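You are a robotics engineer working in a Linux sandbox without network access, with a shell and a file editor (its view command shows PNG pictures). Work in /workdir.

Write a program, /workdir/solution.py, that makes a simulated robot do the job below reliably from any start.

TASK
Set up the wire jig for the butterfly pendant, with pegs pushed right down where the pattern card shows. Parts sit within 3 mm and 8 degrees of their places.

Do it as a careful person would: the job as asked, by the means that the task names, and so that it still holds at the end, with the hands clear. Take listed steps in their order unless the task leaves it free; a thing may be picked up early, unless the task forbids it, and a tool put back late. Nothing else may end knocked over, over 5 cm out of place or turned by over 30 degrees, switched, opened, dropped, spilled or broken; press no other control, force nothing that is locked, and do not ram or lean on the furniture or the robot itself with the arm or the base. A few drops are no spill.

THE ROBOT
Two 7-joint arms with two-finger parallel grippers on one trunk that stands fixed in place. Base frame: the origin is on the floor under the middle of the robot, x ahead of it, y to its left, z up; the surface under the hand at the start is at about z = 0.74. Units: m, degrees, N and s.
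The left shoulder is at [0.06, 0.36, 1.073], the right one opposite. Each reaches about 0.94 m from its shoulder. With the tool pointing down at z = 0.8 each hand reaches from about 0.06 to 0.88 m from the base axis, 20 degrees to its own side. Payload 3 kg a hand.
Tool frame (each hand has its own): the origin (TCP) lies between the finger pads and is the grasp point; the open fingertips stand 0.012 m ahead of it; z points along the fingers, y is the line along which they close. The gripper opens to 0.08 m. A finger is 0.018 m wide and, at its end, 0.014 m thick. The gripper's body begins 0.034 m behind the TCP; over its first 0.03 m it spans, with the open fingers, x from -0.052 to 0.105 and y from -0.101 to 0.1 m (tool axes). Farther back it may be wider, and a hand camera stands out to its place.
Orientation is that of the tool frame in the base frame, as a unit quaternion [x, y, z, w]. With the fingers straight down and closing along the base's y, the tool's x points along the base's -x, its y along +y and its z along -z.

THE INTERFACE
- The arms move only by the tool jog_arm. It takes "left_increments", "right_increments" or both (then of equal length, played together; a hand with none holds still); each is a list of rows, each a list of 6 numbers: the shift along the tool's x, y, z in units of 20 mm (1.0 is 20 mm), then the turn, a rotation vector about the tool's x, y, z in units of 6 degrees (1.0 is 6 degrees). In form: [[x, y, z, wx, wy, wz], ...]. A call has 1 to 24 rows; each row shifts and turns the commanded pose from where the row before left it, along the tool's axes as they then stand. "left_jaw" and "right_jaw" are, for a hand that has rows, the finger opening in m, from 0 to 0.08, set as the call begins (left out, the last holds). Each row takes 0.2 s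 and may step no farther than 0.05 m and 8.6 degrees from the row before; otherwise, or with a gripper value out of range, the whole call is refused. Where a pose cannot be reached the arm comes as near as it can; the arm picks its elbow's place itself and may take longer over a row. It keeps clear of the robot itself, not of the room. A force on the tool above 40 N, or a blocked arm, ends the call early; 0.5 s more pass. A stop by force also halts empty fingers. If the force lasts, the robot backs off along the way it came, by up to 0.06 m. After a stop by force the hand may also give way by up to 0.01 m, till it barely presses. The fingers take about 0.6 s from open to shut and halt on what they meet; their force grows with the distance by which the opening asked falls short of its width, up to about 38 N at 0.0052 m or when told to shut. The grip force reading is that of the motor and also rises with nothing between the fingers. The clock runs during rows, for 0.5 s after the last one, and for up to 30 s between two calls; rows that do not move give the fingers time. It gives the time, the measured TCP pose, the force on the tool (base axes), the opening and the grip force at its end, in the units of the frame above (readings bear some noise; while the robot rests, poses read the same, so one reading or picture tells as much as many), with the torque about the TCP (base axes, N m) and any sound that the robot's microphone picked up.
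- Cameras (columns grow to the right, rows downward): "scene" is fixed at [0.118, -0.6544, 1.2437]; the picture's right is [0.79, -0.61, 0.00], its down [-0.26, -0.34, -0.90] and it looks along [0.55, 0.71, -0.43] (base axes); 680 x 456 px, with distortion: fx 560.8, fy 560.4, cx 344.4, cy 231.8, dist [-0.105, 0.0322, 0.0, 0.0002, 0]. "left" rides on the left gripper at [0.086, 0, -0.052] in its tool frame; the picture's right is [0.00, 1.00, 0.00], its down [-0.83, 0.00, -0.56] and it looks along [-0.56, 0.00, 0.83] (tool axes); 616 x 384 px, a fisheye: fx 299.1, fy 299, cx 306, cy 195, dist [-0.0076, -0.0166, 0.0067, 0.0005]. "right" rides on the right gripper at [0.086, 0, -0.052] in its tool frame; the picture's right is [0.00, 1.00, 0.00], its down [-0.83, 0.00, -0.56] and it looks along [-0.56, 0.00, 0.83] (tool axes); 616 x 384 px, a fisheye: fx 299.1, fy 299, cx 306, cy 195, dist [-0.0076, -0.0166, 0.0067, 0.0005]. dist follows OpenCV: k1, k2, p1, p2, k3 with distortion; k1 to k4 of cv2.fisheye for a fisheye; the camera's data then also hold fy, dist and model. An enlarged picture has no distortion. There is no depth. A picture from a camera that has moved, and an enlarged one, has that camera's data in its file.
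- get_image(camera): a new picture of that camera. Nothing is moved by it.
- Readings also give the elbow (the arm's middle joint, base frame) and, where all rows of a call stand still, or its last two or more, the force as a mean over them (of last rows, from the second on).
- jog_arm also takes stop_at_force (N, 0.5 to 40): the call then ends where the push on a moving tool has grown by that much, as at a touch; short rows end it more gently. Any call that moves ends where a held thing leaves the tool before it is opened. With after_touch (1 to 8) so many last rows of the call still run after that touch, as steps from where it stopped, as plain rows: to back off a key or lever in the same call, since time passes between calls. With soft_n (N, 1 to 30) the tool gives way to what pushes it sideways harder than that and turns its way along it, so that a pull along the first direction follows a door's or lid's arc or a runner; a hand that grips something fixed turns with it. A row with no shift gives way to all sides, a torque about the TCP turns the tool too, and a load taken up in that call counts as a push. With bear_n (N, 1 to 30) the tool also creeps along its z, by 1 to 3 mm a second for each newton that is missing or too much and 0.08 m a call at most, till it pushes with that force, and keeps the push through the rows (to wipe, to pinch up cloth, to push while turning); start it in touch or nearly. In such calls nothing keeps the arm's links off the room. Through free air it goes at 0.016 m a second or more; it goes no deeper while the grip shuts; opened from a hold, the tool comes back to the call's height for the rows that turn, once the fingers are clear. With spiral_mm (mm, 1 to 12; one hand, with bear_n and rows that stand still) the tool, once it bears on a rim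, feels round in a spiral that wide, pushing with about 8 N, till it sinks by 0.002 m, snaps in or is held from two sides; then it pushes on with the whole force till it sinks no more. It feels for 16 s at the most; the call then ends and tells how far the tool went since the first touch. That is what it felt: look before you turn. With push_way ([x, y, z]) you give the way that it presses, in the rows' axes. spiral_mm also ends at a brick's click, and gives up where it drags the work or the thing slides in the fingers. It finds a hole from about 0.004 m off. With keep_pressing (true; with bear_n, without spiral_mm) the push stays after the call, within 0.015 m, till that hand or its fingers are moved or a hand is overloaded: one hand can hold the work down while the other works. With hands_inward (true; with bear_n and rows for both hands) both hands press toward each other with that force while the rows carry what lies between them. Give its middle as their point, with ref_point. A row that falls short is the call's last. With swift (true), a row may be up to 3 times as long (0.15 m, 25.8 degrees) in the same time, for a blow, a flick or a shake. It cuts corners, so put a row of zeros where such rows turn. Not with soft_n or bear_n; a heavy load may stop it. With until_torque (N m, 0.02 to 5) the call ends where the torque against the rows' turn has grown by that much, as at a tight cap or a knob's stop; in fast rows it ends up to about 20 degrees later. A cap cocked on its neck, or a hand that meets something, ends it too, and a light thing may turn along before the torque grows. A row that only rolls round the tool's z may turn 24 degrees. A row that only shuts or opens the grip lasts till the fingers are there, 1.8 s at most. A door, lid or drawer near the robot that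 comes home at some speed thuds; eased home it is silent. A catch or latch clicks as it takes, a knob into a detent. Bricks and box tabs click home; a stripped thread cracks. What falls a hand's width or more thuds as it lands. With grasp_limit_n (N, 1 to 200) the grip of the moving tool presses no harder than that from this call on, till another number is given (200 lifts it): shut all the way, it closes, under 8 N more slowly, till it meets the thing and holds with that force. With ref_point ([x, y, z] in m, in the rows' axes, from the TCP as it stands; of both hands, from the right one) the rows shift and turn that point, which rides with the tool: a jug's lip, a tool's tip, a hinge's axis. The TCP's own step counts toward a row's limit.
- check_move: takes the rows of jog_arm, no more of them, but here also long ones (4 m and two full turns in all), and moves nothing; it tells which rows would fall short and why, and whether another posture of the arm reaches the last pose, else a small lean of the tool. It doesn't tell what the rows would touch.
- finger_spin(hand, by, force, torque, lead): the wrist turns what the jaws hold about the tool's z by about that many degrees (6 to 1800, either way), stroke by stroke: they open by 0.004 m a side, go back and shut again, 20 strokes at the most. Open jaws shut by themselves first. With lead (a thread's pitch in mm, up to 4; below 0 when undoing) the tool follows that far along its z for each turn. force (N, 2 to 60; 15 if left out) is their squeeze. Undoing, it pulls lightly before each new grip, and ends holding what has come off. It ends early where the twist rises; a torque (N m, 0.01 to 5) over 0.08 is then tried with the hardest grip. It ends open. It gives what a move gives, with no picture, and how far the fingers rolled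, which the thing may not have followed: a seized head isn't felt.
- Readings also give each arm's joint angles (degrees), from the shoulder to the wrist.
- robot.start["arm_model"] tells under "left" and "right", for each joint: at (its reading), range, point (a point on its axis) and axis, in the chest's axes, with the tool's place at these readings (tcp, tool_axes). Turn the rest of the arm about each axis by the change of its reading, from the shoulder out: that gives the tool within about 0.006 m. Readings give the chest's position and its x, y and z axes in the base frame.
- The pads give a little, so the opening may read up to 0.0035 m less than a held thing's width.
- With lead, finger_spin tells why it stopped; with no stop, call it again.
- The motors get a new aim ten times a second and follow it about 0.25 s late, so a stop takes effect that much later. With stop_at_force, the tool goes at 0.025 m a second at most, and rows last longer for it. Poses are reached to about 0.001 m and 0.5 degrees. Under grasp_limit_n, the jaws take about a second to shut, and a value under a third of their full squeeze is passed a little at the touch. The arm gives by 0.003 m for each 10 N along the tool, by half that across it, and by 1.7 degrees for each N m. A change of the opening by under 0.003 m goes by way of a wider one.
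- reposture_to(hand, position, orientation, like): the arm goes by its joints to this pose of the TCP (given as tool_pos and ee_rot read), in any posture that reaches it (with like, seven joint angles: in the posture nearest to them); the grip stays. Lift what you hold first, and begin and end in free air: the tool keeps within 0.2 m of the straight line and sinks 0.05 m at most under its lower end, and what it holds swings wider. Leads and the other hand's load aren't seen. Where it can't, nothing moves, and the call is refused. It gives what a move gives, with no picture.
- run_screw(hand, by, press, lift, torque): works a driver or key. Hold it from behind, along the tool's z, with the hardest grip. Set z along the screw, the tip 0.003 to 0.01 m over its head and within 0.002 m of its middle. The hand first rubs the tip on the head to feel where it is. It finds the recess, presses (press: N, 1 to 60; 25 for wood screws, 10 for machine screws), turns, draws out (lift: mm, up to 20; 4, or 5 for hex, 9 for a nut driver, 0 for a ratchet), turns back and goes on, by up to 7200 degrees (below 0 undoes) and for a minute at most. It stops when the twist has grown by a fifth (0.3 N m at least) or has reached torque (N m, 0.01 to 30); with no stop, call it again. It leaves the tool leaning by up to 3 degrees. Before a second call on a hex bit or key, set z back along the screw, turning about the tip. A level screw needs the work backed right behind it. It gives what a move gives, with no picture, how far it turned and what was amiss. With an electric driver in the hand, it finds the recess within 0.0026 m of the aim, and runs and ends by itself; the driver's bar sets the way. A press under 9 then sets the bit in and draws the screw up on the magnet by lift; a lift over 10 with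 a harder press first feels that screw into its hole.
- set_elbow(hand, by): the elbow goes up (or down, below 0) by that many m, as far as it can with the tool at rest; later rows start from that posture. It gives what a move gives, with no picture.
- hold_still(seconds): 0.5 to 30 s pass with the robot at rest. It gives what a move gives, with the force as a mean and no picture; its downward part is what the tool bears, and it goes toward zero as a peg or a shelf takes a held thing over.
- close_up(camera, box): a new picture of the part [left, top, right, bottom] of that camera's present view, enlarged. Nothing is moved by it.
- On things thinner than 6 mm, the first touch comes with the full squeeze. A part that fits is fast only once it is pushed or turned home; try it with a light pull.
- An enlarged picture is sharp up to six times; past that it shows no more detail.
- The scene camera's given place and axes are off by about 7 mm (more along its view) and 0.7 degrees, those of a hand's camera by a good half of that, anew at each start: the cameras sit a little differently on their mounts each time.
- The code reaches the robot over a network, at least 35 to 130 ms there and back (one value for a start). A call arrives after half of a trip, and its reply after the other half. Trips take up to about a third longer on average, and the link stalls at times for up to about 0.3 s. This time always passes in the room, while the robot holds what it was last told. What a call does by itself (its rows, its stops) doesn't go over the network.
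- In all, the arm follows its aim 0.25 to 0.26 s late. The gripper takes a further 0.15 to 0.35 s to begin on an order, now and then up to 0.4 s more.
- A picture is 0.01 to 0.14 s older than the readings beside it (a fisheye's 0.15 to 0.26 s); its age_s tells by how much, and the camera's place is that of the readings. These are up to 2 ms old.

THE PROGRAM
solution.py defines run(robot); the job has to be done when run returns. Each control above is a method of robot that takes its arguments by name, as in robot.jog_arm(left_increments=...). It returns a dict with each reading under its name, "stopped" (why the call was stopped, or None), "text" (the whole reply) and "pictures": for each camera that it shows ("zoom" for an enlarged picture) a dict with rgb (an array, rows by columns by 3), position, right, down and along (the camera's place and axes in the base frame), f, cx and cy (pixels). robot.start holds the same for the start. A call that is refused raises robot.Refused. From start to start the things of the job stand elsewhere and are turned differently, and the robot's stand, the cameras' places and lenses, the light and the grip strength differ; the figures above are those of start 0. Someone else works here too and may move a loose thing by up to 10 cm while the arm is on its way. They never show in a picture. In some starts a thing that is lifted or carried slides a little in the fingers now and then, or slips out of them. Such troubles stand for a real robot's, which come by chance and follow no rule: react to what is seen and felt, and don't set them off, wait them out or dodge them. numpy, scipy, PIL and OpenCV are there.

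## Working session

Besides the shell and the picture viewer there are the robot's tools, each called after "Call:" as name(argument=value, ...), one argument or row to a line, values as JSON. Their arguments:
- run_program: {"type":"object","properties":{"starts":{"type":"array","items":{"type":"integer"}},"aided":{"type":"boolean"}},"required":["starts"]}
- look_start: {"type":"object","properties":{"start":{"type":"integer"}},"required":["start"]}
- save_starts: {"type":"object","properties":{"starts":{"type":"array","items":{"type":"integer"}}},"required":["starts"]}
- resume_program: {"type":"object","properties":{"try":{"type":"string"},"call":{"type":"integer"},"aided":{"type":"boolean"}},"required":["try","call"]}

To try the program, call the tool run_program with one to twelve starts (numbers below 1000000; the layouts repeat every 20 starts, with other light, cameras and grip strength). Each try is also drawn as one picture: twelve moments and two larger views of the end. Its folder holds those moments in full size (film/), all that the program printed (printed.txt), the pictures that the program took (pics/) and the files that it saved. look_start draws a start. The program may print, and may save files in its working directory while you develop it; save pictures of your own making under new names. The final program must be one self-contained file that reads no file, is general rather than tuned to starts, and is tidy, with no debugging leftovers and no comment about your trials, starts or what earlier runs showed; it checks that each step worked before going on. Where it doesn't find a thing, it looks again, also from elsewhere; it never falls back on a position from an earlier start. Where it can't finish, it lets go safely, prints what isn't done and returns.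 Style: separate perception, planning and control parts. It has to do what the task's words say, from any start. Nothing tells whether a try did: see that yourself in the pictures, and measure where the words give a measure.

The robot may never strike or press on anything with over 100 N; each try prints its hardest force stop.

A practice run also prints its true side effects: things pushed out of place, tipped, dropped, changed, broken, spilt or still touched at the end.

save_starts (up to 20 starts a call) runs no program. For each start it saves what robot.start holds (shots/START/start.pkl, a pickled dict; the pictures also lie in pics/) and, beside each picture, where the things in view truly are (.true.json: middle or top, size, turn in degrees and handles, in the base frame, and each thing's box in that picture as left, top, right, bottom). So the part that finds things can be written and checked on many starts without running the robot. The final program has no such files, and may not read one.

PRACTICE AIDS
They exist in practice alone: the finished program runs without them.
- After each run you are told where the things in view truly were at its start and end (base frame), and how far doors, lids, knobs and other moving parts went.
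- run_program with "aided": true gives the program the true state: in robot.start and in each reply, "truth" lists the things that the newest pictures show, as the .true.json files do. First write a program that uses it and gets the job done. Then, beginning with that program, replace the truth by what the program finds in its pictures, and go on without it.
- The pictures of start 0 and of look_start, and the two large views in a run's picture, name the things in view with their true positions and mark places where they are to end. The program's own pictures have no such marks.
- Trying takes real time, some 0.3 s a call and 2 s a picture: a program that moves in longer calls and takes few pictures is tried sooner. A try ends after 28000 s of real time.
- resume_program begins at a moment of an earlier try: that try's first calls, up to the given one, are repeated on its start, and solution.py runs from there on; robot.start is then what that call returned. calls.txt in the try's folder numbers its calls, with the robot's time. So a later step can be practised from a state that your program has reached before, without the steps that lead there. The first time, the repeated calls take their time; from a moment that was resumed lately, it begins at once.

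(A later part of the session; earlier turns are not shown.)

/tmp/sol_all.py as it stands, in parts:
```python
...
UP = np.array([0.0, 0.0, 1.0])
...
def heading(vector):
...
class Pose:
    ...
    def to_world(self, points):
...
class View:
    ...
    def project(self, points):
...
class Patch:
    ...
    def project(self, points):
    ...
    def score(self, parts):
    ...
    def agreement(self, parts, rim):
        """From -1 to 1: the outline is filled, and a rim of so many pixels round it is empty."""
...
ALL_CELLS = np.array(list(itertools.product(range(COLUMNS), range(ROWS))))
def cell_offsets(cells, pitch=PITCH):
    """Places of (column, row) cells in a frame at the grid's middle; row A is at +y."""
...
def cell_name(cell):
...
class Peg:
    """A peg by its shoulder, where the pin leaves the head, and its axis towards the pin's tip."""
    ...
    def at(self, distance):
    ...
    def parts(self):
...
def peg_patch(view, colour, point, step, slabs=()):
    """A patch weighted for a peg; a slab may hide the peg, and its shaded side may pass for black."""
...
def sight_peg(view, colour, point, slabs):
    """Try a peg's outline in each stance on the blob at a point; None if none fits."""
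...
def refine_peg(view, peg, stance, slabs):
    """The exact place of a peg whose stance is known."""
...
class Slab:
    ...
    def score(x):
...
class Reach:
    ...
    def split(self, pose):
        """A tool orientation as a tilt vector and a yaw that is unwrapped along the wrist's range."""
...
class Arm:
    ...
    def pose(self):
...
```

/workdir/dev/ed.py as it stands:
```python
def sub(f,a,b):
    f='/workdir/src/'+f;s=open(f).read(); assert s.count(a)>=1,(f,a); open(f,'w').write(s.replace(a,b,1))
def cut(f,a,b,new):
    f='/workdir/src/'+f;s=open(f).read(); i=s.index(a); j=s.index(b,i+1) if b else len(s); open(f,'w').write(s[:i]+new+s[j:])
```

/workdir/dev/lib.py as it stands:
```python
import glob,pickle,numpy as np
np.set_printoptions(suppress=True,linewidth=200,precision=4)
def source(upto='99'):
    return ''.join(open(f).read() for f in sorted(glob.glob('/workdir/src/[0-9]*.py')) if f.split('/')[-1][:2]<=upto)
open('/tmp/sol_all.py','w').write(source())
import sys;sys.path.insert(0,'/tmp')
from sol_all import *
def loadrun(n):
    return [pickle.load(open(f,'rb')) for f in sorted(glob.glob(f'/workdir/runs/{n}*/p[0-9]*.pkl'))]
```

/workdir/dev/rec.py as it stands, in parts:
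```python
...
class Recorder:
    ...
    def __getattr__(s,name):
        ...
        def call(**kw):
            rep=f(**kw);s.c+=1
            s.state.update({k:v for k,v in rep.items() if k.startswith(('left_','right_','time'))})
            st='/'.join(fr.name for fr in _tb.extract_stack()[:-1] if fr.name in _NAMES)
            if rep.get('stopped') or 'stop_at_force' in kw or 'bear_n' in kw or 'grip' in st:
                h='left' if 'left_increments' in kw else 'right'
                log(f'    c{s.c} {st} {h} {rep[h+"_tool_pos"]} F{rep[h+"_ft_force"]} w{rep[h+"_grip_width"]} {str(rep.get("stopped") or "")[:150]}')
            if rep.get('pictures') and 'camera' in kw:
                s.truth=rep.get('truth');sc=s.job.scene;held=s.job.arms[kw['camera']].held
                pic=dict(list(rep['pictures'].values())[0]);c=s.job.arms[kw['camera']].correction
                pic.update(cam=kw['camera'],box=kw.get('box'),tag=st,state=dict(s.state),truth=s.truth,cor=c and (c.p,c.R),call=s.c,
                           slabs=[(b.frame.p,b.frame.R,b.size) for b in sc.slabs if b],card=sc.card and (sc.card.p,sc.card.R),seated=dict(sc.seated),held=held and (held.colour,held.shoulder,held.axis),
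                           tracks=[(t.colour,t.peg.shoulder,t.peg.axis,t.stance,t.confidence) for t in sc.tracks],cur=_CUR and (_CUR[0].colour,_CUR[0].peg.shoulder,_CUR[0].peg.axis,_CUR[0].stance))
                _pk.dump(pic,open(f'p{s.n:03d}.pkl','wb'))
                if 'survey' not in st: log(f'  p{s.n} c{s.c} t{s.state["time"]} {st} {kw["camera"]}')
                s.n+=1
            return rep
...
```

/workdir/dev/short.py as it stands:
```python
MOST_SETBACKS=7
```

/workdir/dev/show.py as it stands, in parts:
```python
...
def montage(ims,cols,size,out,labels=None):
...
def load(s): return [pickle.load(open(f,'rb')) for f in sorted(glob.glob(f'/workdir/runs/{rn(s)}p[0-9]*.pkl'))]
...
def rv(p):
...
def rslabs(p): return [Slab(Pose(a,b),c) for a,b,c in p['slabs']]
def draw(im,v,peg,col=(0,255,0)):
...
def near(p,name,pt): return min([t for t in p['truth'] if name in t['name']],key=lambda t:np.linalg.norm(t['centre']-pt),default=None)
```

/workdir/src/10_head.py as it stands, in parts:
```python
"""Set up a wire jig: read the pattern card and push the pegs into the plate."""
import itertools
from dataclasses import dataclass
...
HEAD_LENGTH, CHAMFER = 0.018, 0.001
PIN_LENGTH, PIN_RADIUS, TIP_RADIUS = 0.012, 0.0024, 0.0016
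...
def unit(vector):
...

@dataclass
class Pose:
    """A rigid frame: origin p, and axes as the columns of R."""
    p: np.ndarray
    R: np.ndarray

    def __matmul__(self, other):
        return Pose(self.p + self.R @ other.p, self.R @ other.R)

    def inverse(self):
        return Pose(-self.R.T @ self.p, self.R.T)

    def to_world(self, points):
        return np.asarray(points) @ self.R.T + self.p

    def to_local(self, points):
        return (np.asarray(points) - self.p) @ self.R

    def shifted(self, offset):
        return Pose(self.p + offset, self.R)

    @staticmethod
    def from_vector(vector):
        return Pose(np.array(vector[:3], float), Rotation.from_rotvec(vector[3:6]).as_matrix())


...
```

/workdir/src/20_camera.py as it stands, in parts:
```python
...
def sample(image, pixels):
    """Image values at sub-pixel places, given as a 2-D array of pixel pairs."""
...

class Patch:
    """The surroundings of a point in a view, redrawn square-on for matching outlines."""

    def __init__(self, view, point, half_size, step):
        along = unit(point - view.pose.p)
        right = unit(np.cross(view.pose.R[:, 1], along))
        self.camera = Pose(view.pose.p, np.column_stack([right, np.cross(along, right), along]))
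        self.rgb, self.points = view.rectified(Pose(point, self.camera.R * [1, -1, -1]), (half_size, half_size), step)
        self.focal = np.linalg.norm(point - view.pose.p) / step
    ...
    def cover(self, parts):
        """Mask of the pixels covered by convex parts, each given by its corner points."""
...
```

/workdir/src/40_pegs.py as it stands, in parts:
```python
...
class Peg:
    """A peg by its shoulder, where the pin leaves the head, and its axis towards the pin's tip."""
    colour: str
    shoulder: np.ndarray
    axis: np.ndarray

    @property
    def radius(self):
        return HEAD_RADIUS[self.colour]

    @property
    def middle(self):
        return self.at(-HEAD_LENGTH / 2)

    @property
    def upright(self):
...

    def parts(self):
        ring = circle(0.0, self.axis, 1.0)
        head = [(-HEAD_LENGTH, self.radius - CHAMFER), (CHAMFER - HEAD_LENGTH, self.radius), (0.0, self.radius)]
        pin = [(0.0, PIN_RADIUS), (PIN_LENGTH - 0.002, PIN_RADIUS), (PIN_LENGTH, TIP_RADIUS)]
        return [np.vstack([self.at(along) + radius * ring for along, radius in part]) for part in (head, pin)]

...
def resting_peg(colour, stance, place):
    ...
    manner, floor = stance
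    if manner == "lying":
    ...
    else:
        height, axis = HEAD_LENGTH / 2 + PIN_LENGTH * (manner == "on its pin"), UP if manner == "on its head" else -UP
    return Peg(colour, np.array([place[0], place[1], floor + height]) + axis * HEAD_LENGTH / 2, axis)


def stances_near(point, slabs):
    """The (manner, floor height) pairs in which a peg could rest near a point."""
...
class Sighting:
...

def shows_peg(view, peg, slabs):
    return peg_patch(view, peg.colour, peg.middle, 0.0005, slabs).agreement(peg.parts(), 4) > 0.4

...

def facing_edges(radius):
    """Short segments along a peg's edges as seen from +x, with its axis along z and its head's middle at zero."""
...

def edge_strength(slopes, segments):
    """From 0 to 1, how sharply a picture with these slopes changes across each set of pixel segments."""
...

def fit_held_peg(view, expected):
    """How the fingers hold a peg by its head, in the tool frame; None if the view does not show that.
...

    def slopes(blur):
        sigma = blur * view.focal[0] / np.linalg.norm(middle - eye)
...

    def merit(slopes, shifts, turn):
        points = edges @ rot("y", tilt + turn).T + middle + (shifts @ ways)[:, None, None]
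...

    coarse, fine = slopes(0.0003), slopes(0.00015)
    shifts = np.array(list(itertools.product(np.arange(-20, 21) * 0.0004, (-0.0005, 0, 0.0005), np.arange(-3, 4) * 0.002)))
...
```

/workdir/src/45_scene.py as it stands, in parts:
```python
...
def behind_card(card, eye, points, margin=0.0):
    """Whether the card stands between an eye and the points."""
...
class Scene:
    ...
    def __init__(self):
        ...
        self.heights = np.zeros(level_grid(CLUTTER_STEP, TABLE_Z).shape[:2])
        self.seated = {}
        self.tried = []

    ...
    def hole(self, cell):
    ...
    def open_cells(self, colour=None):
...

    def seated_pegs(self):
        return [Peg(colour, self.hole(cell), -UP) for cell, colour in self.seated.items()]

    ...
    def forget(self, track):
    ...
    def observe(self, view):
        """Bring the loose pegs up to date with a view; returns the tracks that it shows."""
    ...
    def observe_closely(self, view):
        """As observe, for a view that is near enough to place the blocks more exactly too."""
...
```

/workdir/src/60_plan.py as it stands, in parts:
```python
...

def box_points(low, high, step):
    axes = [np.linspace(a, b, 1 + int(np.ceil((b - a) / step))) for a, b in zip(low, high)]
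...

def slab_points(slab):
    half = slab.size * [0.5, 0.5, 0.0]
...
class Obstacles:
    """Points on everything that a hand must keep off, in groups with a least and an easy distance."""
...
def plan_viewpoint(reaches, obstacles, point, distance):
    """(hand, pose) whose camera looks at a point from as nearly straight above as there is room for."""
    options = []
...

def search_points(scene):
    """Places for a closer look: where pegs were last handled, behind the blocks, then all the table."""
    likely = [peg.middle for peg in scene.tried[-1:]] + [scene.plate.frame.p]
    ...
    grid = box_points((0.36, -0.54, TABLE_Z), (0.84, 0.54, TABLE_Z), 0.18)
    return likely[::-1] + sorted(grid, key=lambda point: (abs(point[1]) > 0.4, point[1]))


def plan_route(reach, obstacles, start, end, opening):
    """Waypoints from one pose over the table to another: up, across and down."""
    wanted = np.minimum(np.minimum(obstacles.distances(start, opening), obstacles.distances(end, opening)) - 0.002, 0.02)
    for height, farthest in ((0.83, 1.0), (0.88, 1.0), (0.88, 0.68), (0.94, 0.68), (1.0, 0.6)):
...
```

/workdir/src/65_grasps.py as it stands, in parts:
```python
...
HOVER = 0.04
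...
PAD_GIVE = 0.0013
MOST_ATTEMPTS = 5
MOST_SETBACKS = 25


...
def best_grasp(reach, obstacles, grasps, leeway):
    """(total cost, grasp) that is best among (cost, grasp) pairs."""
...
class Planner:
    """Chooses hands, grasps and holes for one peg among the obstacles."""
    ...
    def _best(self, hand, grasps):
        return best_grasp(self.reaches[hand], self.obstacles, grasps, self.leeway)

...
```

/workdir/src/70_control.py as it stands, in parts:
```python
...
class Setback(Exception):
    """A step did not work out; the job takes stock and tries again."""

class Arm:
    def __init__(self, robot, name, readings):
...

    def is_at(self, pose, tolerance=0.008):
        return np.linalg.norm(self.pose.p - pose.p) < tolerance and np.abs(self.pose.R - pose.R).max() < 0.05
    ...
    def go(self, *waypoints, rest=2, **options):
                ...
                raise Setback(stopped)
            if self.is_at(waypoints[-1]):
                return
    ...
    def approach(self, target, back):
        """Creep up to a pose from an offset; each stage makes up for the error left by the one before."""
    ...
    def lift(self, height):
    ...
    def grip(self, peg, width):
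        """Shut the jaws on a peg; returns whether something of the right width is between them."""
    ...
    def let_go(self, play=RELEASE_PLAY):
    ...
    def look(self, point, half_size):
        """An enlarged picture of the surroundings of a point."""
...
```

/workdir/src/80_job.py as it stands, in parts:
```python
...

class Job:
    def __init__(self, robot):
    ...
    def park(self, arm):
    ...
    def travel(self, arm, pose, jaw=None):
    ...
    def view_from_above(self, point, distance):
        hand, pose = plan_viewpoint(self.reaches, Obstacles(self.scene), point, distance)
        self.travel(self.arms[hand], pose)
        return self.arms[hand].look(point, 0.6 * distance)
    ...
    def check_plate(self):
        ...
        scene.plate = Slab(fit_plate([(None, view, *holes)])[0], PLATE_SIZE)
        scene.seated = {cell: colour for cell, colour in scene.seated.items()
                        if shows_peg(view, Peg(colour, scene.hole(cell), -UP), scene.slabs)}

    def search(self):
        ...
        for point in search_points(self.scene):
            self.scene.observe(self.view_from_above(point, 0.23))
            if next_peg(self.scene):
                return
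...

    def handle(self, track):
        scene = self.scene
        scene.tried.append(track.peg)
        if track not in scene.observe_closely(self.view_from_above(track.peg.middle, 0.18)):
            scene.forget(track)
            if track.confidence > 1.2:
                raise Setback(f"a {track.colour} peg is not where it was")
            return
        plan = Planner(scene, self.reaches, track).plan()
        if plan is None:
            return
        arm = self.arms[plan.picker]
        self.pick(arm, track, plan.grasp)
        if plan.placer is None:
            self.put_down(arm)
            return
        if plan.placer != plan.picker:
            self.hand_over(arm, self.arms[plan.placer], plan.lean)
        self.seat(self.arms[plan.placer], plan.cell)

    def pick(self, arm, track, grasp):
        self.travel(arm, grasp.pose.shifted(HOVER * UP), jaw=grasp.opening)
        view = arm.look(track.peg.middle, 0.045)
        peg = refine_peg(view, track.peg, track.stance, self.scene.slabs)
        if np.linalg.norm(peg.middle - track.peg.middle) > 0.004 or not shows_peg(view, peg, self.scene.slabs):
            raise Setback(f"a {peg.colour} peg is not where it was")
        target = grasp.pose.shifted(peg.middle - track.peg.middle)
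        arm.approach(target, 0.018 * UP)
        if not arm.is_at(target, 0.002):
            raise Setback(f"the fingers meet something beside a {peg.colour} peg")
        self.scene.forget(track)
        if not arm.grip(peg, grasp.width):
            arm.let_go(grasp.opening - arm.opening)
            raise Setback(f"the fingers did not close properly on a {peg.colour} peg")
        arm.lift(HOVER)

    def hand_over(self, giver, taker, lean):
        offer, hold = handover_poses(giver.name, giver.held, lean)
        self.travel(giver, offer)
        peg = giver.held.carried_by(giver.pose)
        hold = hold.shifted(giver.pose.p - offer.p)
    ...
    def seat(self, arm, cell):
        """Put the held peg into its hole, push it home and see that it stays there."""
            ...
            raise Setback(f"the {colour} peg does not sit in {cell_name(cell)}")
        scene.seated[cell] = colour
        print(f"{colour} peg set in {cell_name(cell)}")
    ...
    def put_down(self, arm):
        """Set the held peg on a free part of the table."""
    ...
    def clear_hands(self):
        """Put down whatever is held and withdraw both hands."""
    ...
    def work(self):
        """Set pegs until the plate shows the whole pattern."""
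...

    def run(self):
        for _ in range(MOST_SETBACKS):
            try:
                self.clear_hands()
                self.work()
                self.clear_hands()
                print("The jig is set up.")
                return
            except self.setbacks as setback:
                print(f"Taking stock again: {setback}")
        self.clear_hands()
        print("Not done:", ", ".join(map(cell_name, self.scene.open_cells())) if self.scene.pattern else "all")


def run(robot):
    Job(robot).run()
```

```bash
cd /workdir/dev && cat >> show.py <<'E'
def recs(pat):
    for d in sorted(glob.glob(f'/workdir/runs/{pat}*')):
        for k,f in enumerate(sorted(glob.glob(d+'/p[0-9]*.pkl'))):
            yield d.split('/')[-1].replace('_start','/')+':'+str(k),pickle.load(open(f,'rb'))
def crop(im,v,pt,half):
    c=v.project(pt);h=int(v.focal[0]*half/np.linalg.norm(pt-v.pose.p));return cv2.getRectSubPix(im,(2*h,2*h),tuple(map(float,c)))
E
cat > t_pick.py <<'E'
from show import *
ims=[];L=[];E={}
for n,p in recs(sys.argv[1]):
    if p['tag'] in('handle','handle/pick') and p['cur']:
        v=rv(p);pg=Peg(*p['cur'][:3]);st=p['cur'][3];sl=rslabs(p)
        if p['tag']=='handle':
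            s=sight_peg(v,pg.colour,pg.middle,sl)
            if not s or st not in s.pegs or s.merits[st]<.8: continue
            pg=s.pegs[st]
        r=refine_peg(v,pg,st,sl);t=near(p,pg.colour,pg.shoulder)
        if t is None: continue
        ax=r.axis if r.lying else np.array([1.,0,0]);B=np.array([ax,np.cross(UP,ax)])
        e0,e=(B@(q.at(-.003)-t['centre'])*1e3 for q in(pg,r));ye=(heading(r.axis)-t['yaw'])%180-90 if r.lying else 0
        ag=peg_patch(v,r.colour,r.middle,0.0005,sl).agreement(r.parts(),4)
        E.setdefault((p['tag'],bool(r.lying),r.colour=='black'),[]).append([*e0,*e,ye,ag])
        if np.abs(e).max()>1.6 or abs(ye)>6 or ag<.6:
            print(n,p['tag'],r.colour,st[0],e0.round(1),e.round(1),round(ye),round(ag,2));im=v.rgb.copy();draw(im,v,r);ims.append(crop(im,v,r.middle,.035));L.append(n)
for k,e in sorted(E.items()): print(k,len(e),np.median(e,0).round(1),np.std(e,0).round(1))
if ims: montage(ims[:18],6,230,'v1.png',L)
E
python t_pick.py 013
cat > t_seat.py <<'E'
from show import *
ims=[];L=[];E={};R=[]
for n,p in recs(sys.argv[1]):
    if p['tag']=='handle/seat' and not p['held']:
        v=rv(p);sl=rslabs(p);H=sl[0].frame.to_world(cell_offsets(ALL_CELLS));pg=Peg(p['cur'][0],H[np.argmin(np.linalg.norm((H-v.tool.p)[:,:2],axis=1))],-UP)
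        patch=peg_patch(v,pg.colour,pg.middle,0.00025,sl)
        rise=max(np.arange(-0.002,0.012,0.0005),key=lambda rise:patch.score([pg.parts()[0]+rise*UP]))
        ag=peg_patch(v,pg.colour,pg.middle,0.0005,sl).agreement(pg.parts(),4);im=v.rgb.copy();draw(im,v,pg);R.append((ag-100*abs(rise),crop(im,v,pg.middle,.03),f'{n} {rise*1e3:.1f} {ag:.2f}'))
    if p['tag'].endswith('check_plate'):
        v=rv(p);sl=rslabs(p)
        for c,col in p['seated'].items():
            pg=Peg(col,sl[0].frame.to_world(cell_offsets(c)),-UP);ag=peg_patch(v,pg.colour,pg.middle,0.0005,sl).agreement(pg.parts(),4);R.append((ag,crop(v.rgb,v,pg.middle,.03),f'{n} {cell_name(c)} {ag:.2f}'))
R.sort(key=lambda r:r[0]);print(len(R));montage([r[1] for r in R[:12]],6,230,'v2.png',[r[2] for r in R])
E
python t_seat.py 013
```

```text
013/10:62 handle/pick black lying [0.2 0.5] [ 1.1 -2. ] -4 0.8
013/10:86 handle/pick black lying [0.5 0.8] [ 1.8 -0.3] 5 0.88
013/10:89 handle/pick black lying [ 0.6 -0.4] [ 1.6 -0.6] 0 0.86
013/3:44 handle/pick red seated [ 0.1 -0.2] [ 0.  -0.3] 0 0.58
013/3:54 handle/pick black lying [-0.3 -0.6] [-1.4 -0.3] 1 0.6
013/4:29 handle/pick black seated [0.5 1.3] [1.3 0.7] 0 0.59
013/5:84 handle/pick black seated [-0.7  0.7] [-0.3  0.5] 0 0.59
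013/5:89 handle/pick black lying [0.4 0.2] [ 1.7 -1.2] 0 1.0
('handle', False, False) 40 [-0.1  0.4 -0.2  0.2  0.   1. ] [0.5 0.6 0.5 0.6 0.  0. ]
('handle', False, True) 4 [-0.4  0.8 -0.3  1.   0.   1. ] [0.5 0.4 0.5 0.4 0.  0.1]
('handle', True, False) 2 [-0.1 -0.1 -0.  -0.1 -0.1  1. ] [0.  0.4 0.1 0.4 0.2 0. ]
('handle', True, True) 32 [0.2 0.2 0.2 0.  0.1 1. ] [0.5 0.6 0.5 0.5 0.9 0. ]
('handle/pick', False, False) 40 [-0.2  0.3 -0.2  0.3  0.   1. ] [0.4 0.6 0.5 0.5 0.  0.1]
('handle/pick', False, True) 4 [-0.6  0.7  0.1  0.6  0.   0.6] [0.5 0.5 0.6 0.5 0.  0.1]
('handle/pick', True, False) 2 [-0.1 -0.2 -0.6  0.2  0.1  0.9] [0.1 0.6 0.9 0.3 0.3 0.1]
('handle/pick', True, True) 31 [ 0.2  0.1  0.  -0.3  0.1  1. ] [0.5 0.6 1.  0.7 1.8 0.1]
175
```

View /workdir/dev/v2.png

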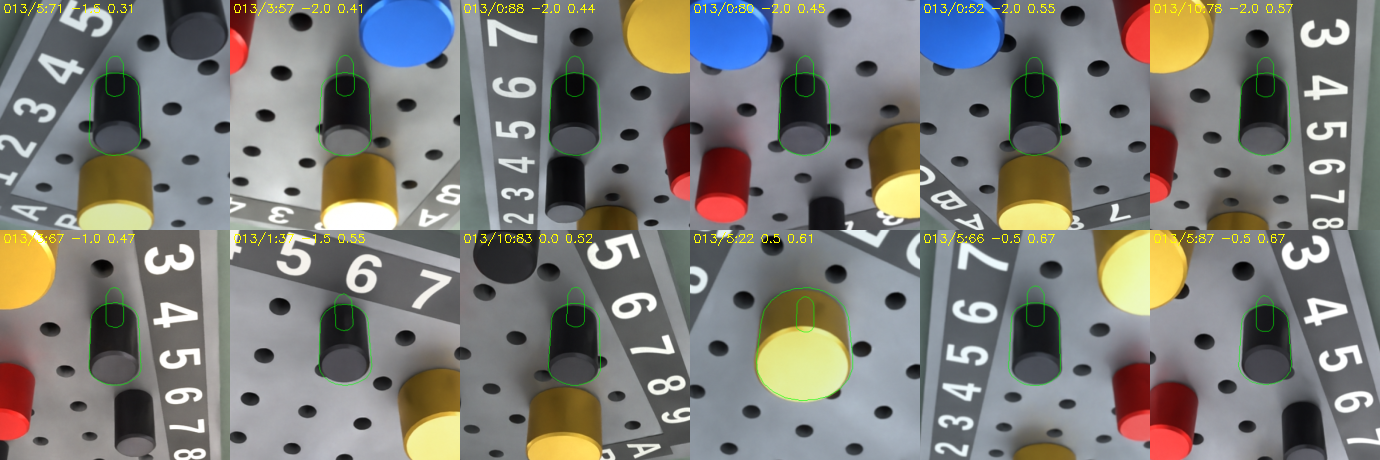

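```bash
cd /workdir/dev && python - <<'E'
from ed import *
sub('40_pegs.py','''    axis: np.ndarray

''','''    axis: np.ndarray
    sunk: bool = False

''')
sub('40_pegs.py','''        return [np.vstack([self.at(along) + radius * ring for along, radius in part]) for part in (head, pin)]''',
'''        profiles = [head] if self.sunk else [head, pin]
        return [np.vstack([self.at(along) + radius * ring for along, radius in profile]) for profile in profiles]''')
sub('40_pegs.py','''    def parts(self):
''','''    def parts(self):
        """Corner points of the head, and of the pin unless that is sunk in a hole."""
''')
sub('40_pegs.py','axis * HEAD_LENGTH / 2, axis)\n\n\ndef stances','axis * HEAD_LENGTH / 2, axis, manner == "seated")\n\n\ndef stances')
cut('40_pegs.py','def edge_strength','def fit_held_peg','')
sub('20_camera.py','class Patch:','''def slopes_of(rgb, blur):
    """How a picture changes from column to column and from row to row, at a scale of so many pixels."""
    smooth = cv2.GaussianBlur(np.sqrt(rgb / np.float32(255)), (0, 0), blur)
    return [blur * np.gradient(smooth, axis=axis) for axis in (1, 0)]


def edge_strength(slopes, segments):
    """From 0 to 1, how sharply a picture with these slopes changes across each set of pixel segments."""
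    along = unit(segments[..., 1, :] - segments[..., 0, :])
    by_column, by_row = (sample(slope, segments.mean(axis=-2)) for slope in slopes)
    change = np.linalg.norm(by_column * along[..., 1:] - by_row * along[..., :1], axis=-1)
    return np.mean(change / (change + 0.05), axis=-1)


class Patch:''')
cut('40_pegs.py','    def slopes(blur)','    def merit','')
sub('40_pegs.py','coarse, fine = slopes(0.0003), slopes(0.00015)','coarse, fine = (slopes_of(view.rgb, blur * view.focal[0] / np.linalg.norm(middle - eye)) for blur in (0.0003, 0.00015))')
cut('40_pegs.py','def shows_peg','def facing_edges','''def outline_strength(view, peg, shifts):
    """For each shift of a peg, how clear an edge the view shows all along its outline."""
    patch = Patch(view, peg.middle, 0.036, 0.00025)
    outline = cv2.findContours(patch.cover(peg.parts()), cv2.RETR_EXTERNAL, cv2.CHAIN_APPROX_NONE)[0][0][::3, 0]
    segments = np.stack([outline, np.roll(outline, 3, axis=0)], axis=1)
    moves = patch.project(peg.middle + shifts) - patch.middle
    return edge_strength(slopes_of(patch.rgb, 1.8), segments + moves[:, None, None])


def shows_peg(view, peg, slabs):
    """Whether a peg is at its place, by its colour or, under glare, by its outline."""
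    return (peg_patch(view, peg.colour, peg.middle, 0.0005, slabs).agreement(peg.parts(), 4) > 0.4
            or outline_strength(view, peg, box_points((-0.0015, -0.0015, 0), (0.0015, 0.0015, 0), 0.0004)).max() > 0.45)


def stands_at(view, peg, slabs):
    """Whether a slanting view shows an upright peg at its place, and no higher."""
    shifts = box_points((-0.0005, -0.0005, -0.001), (0.0005, 0.0005, PIN_LENGTH), 0.0005)
    return shifts[outline_strength(view, peg, shifts).argmax(), 2] < 0.002 and shows_peg(view, peg, slabs)


''')
s=open('/workdir/src/60_plan.py').read();a=s.index('def box_points');b=s.index('def slab_points');bp=s[a:b]
cut('60_plan.py','def box_points','def slab_points','');sub('10_head.py','@dataclass',bp+'@dataclass')
sub('45_scene.py','''    def seated_pegs(self):
        return [Peg(colour, self.hole(cell), -UP) for cell, colour in self.seated.items()]''','''    def peg_in(self, cell):
        return Peg(self.pattern[cell], self.hole(cell), -UP, sunk=True)

    def seated_pegs(self):
        return [self.peg_in(cell) for cell in self.seated]''')
sub('45_scene.py','self.seated = {}','self.seated = []')
cut('80_job.py','        scene.seated = {cell','\n    def search','        scene.seated = [cell for cell in scene.seated if shows_peg(view, scene.peg_in(cell), scene.slabs)]\n')
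sub('80_job.py','Peg(colour, scene.hole(cell), -UP)','scene.peg_in(cell)')
sub('80_job.py','scene.seated[cell] = colour','scene.seated.append(cell)')
E
sed -i 's/seated=dict(sc.seated)/seated={c:sc.pattern[c] for c in sc.seated}/' rec.py
cat > t_seat.py <<'E'
from show import *
R=[];N=[];S=box_points((-0.0015,-0.0015,0),(0.0015,0.0015,0),0.0004);RS=[];RN=[]
for n,p in recs(sys.argv[1]):
    if p['tag']=='handle/seat' and not p['held']:
        v=rv(p);sl=rslabs(p);H=sl[0].frame.to_world(cell_offsets(ALL_CELLS));pg=Peg(p['cur'][0],H[np.argmin(np.linalg.norm((H-v.tool.p)[:,:2],axis=1))],-UP,True)
        sh=box_points((-0.0005,-0.0005,-0.001),(0.0005,0.0005,PIN_LENGTH),0.0005);rise=sh[outline_strength(v,pg,sh).argmax(),2];RS.append(rise*1e3)
        ag=peg_patch(v,pg.colour,pg.middle,0.0005,sl).agreement(pg.parts(),4);o=outline_strength(v,pg,S).max();R.append((o,ag,crop(v.rgb,v,pg.middle,.03),f'{n} {o:.2f} {ag:.2f}'))
    if p['tag'].endswith('check_plate'):
        v=rv(p);sl=rslabs(p)
        for c in map(tuple,ALL_CELLS.tolist()):
            col=p['seated'].get(c)
            if not col and any(max(abs(c[0]-d[0]),abs(c[1]-d[1]))<2 for d in p['seated']): continue
            pg=Peg(col or ['black','gold'][sum(c)%2],sl[0].frame.to_world(cell_offsets(c)),-UP,True);ag=peg_patch(v,pg.colour,pg.middle,0.0005,sl).agreement(pg.parts(),4);o=outline_strength(v,pg,S).max()
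            (R if col else N).append((o,ag,crop(v.rgb,v,pg.middle,.03),f'{n} {cell_name(c)} {o:.2f} {ag:.2f}'))
print(len(R),len(N),np.unique(np.round(RS,1),return_counts=True))
for k in(0,1): print('pos',np.sort([r[k] for r in R])[:8].round(2),'neg',np.sort([r[k] for r in N])[-6:].round(2))
R.sort(key=lambda r:r[0]);montage([r[2] for r in R[:12]],6,230,'v2.png',[r[3] for r in R])
E
python t_seat.py 013
```

```text
175 117 (array([-1. , -0.5,  0. ,  0.5,  1. ,  1.5]), array([ 3, 12, 16, 21, 12,  3]))
pos [0.51 0.51 0.52 0.52 0.53 0.53 0.54 0.54] neg [0.26 0.26 0.27 0.27 0.27 0.31]
pos [0.36 0.38 0.41 0.43 0.46 0.5  0.54 0.59] neg [-0.64  0.    0.    0.    0.    0.  ]
```

```bash
cd /workdir/dev && python - <<'E'
from ed import *
sub('40_pegs.py','.max() > 0.45)','.max() > 0.42)')
sub('40_pegs.py','''    shifts = box_points((-0.0005, -0.0005, -0.001), (0.0005, 0.0005, PIN_LENGTH), 0.0005)
''','''    sideways = unit(np.cross(UP, peg.middle - view.pose.p))
    shifts = box_points((-0.001, 0, -0.002), (0.001, 0, PIN_LENGTH), 0.0004) @ [sideways, np.zeros(3), UP]
''')
sub('45_scene.py','self.tried = []','self.tried, self.grasps_tried = [], []')
sub('65_grasps.py','''        return best_grasp(self.reaches[hand], self.obstacles, grasps, self.leeway)''',
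'''        """The best of these grasps, with a dislike for any that has been tried already."""
        grasps = [(cost + 3 * sum(grasp.pose.is_near(pose, 0.005, 0.3) for pose in self.scene.grasps_tried), grasp)
                  for cost, grasp in grasps]
        return best_grasp(self.reaches[hand], self.obstacles, grasps, self.leeway)''')
sub('10_head.py','    @staticmethod\n    def from_vector','''    def is_near(self, other, distance, radians=0.05):
        return np.linalg.norm(self.p - other.p) < distance and np.abs(self.R - other.R).max() < radians

    @staticmethod
    def from_vector''')
cut('70_control.py','    def is_at','    def jog','')
for f in('70_control.py','80_job.py'):
    s=open('/workdir/src/'+f).read().replace('.is_at(waypoints[-1])','.is_at(waypoints[-1], 0.008)').replace('.is_at(','.pose.is_near(');open('/workdir/src/'+f,'w').write(s)
sub('65_grasps.py','MOST_SETBACKS = 25\n','')
cut('60_plan.py','    return likely[::-1]','\n\ndef plan_route','''    grid = grid[~behind_card(scene.card, scene.card.p + 100 * UP, grid, -0.08)]
    return likely[::-1] + sorted(grid, key=lambda point: (abs(point[1]) > 0.4, point[1]))
''')
sub('60_plan.py','there is room for."""','there is room for, or None."""')
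cut('80_job.py','        hand, pose = plan_viewpoint','        self.travel(self.arms[hand], pose)','''        viewpoint = plan_viewpoint(self.reaches, Obstacles(self.scene), point, distance)
        if viewpoint is None:
            raise OutOfSight(f"no camera gets near {point.round(2)}")
        hand, pose = viewpoint
''')
sub('70_control.py','class Arm:','''class OutOfSight(Setback):
    """There is no room for a camera over some place."""


class Arm:''')
sub('80_job.py','''            self.scene.observe(self.view_from_above(point, 0.23))
''','''            with contextlib.suppress(OutOfSight):
                self.scene.observe(self.view_from_above(point, 0.23))
''')
sub('10_head.py','import itertools','import contextlib\nimport itertools')
cut('80_job.py','    def handle','    def hand_over','''    def handle(self, track):
        """Look closely at a peg, then bring it to its hole or at least to a better place."""
        scene = self.scene
        scene.tried.append(track.peg)
        view = self.view_from_above(track.peg.middle, 0.18)
        if track not in scene.observe_closely(view):
            scene.forget(track)
            if track.confidence > 1.2:
                raise Setback(f"a {track.colour} peg is not where it was")
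            return
        track.peg = refine_peg(view, track.peg, track.stance, scene.slabs)
        plan = Planner(scene, self.reaches, track).plan()
        if plan is None:
            return
        arm = self.arms[plan.picker]
        as_planned = self.pick(arm, track, plan.grasp)
        if plan.placer is None or not as_planned:
            self.put_down(arm)
            return
        if plan.placer != plan.picker:
            self.hand_over(arm, self.arms[plan.placer], plan.lean)
        self.seat(self.arms[plan.placer], plan.cell)

    def pick(self, arm, track, grasp):
        """Lift a peg; returns whether it lies between the pads as planned."""
        scene, peg = self.scene, track.peg
        scene.grasps_tried.append(grasp.pose)
        self.travel(arm, grasp.pose.shifted(HOVER * UP), jaw=grasp.opening)
        view = arm.look(peg.middle, 0.045)
        seen = refine_peg(view, peg, track.stance, scene.slabs)
        if np.linalg.norm(seen.middle - peg.middle) > 0.005 or not shows_peg(view, seen, scene.slabs):
            if not shows_peg(view, peg, scene.slabs):
                raise Setback(f"a {peg.colour} peg is not where it was")
        arm.approach(grasp.pose, 0.02 * UP)
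        if not arm.pose.is_near(grasp.pose, 0.0025):
            raise Setback(f"the fingers meet something beside a {peg.colour} peg")
        scene.forget(track)
        as_planned = arm.grip(peg, grasp.width)
        if not arm.held or arm.opening > grasp.width + 0.002:
            arm.let_go(grasp.opening - arm.opening - PAD_GIVE)
            raise Setback(f"the fingers did not close on a {peg.colour} peg")
        arm.lift(HOVER)
        return as_planned

''')
cut('80_job.py','    def run(self)','def run(robot)','''    def run(self):
        """Work on through setbacks for as long as the pattern keeps growing."""
        setbacks, most_seated, done = 0, 0, False
        while not done and setbacks < MOST_SETBACKS:
            try:
                self.clear_hands()
                self.work()
                done = True
            except self.setbacks as setback:
                print(f"Taking stock again: {setback}")
                setbacks = 1 if len(self.scene.seated) > most_seated else setbacks + 1
                most_seated = max(most_seated, len(self.scene.seated))
        self.withdraw()
        if done:
            print("The jig is set up.")
        elif self.scene.pattern:
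            print("Not done: no peg is set in", ", ".join(map(cell_name, self.scene.open_cells())) or "a checked state")
        else:
            print("Not done: no peg is set, as the plate or the card was not found.")

    def withdraw(self):
        try:
            self.clear_hands()
        except self.setbacks:
            for arm in self.arms.values():
                with contextlib.suppress(*self.setbacks):
                    arm.let_go()
                    self.park(arm)


''')
sub('80_job.py','class Job:','MOST_SETBACKS = 10\n\n\nclass Job:')
E
sed -i 's/sh=box_points((-0.0005,-0.0005,-0.001),(0.0005,0.0005,PIN_LENGTH),0.0005)/sh=box_points((-0.001,0,-0.002),(0.001,0,PIN_LENGTH),0.0004)@[unit(np.cross(UP,pg.middle-v.pose.p)),np.zeros(3),UP]/' t_seat.py; python t_seat.py 013 | head -1
echo "MOST_SETBACKS=5" > short.py; ./build.sh dev/short.py; df -h /workdir | tail -1
```

```text
175 117 (array([-0.8, -0.4,  0. ,  0.4,  0.8,  1.2]), array([ 2,  8, 27, 19,  9,  2]))
/dev/vda        252G  3.4G   78G   5% /
```

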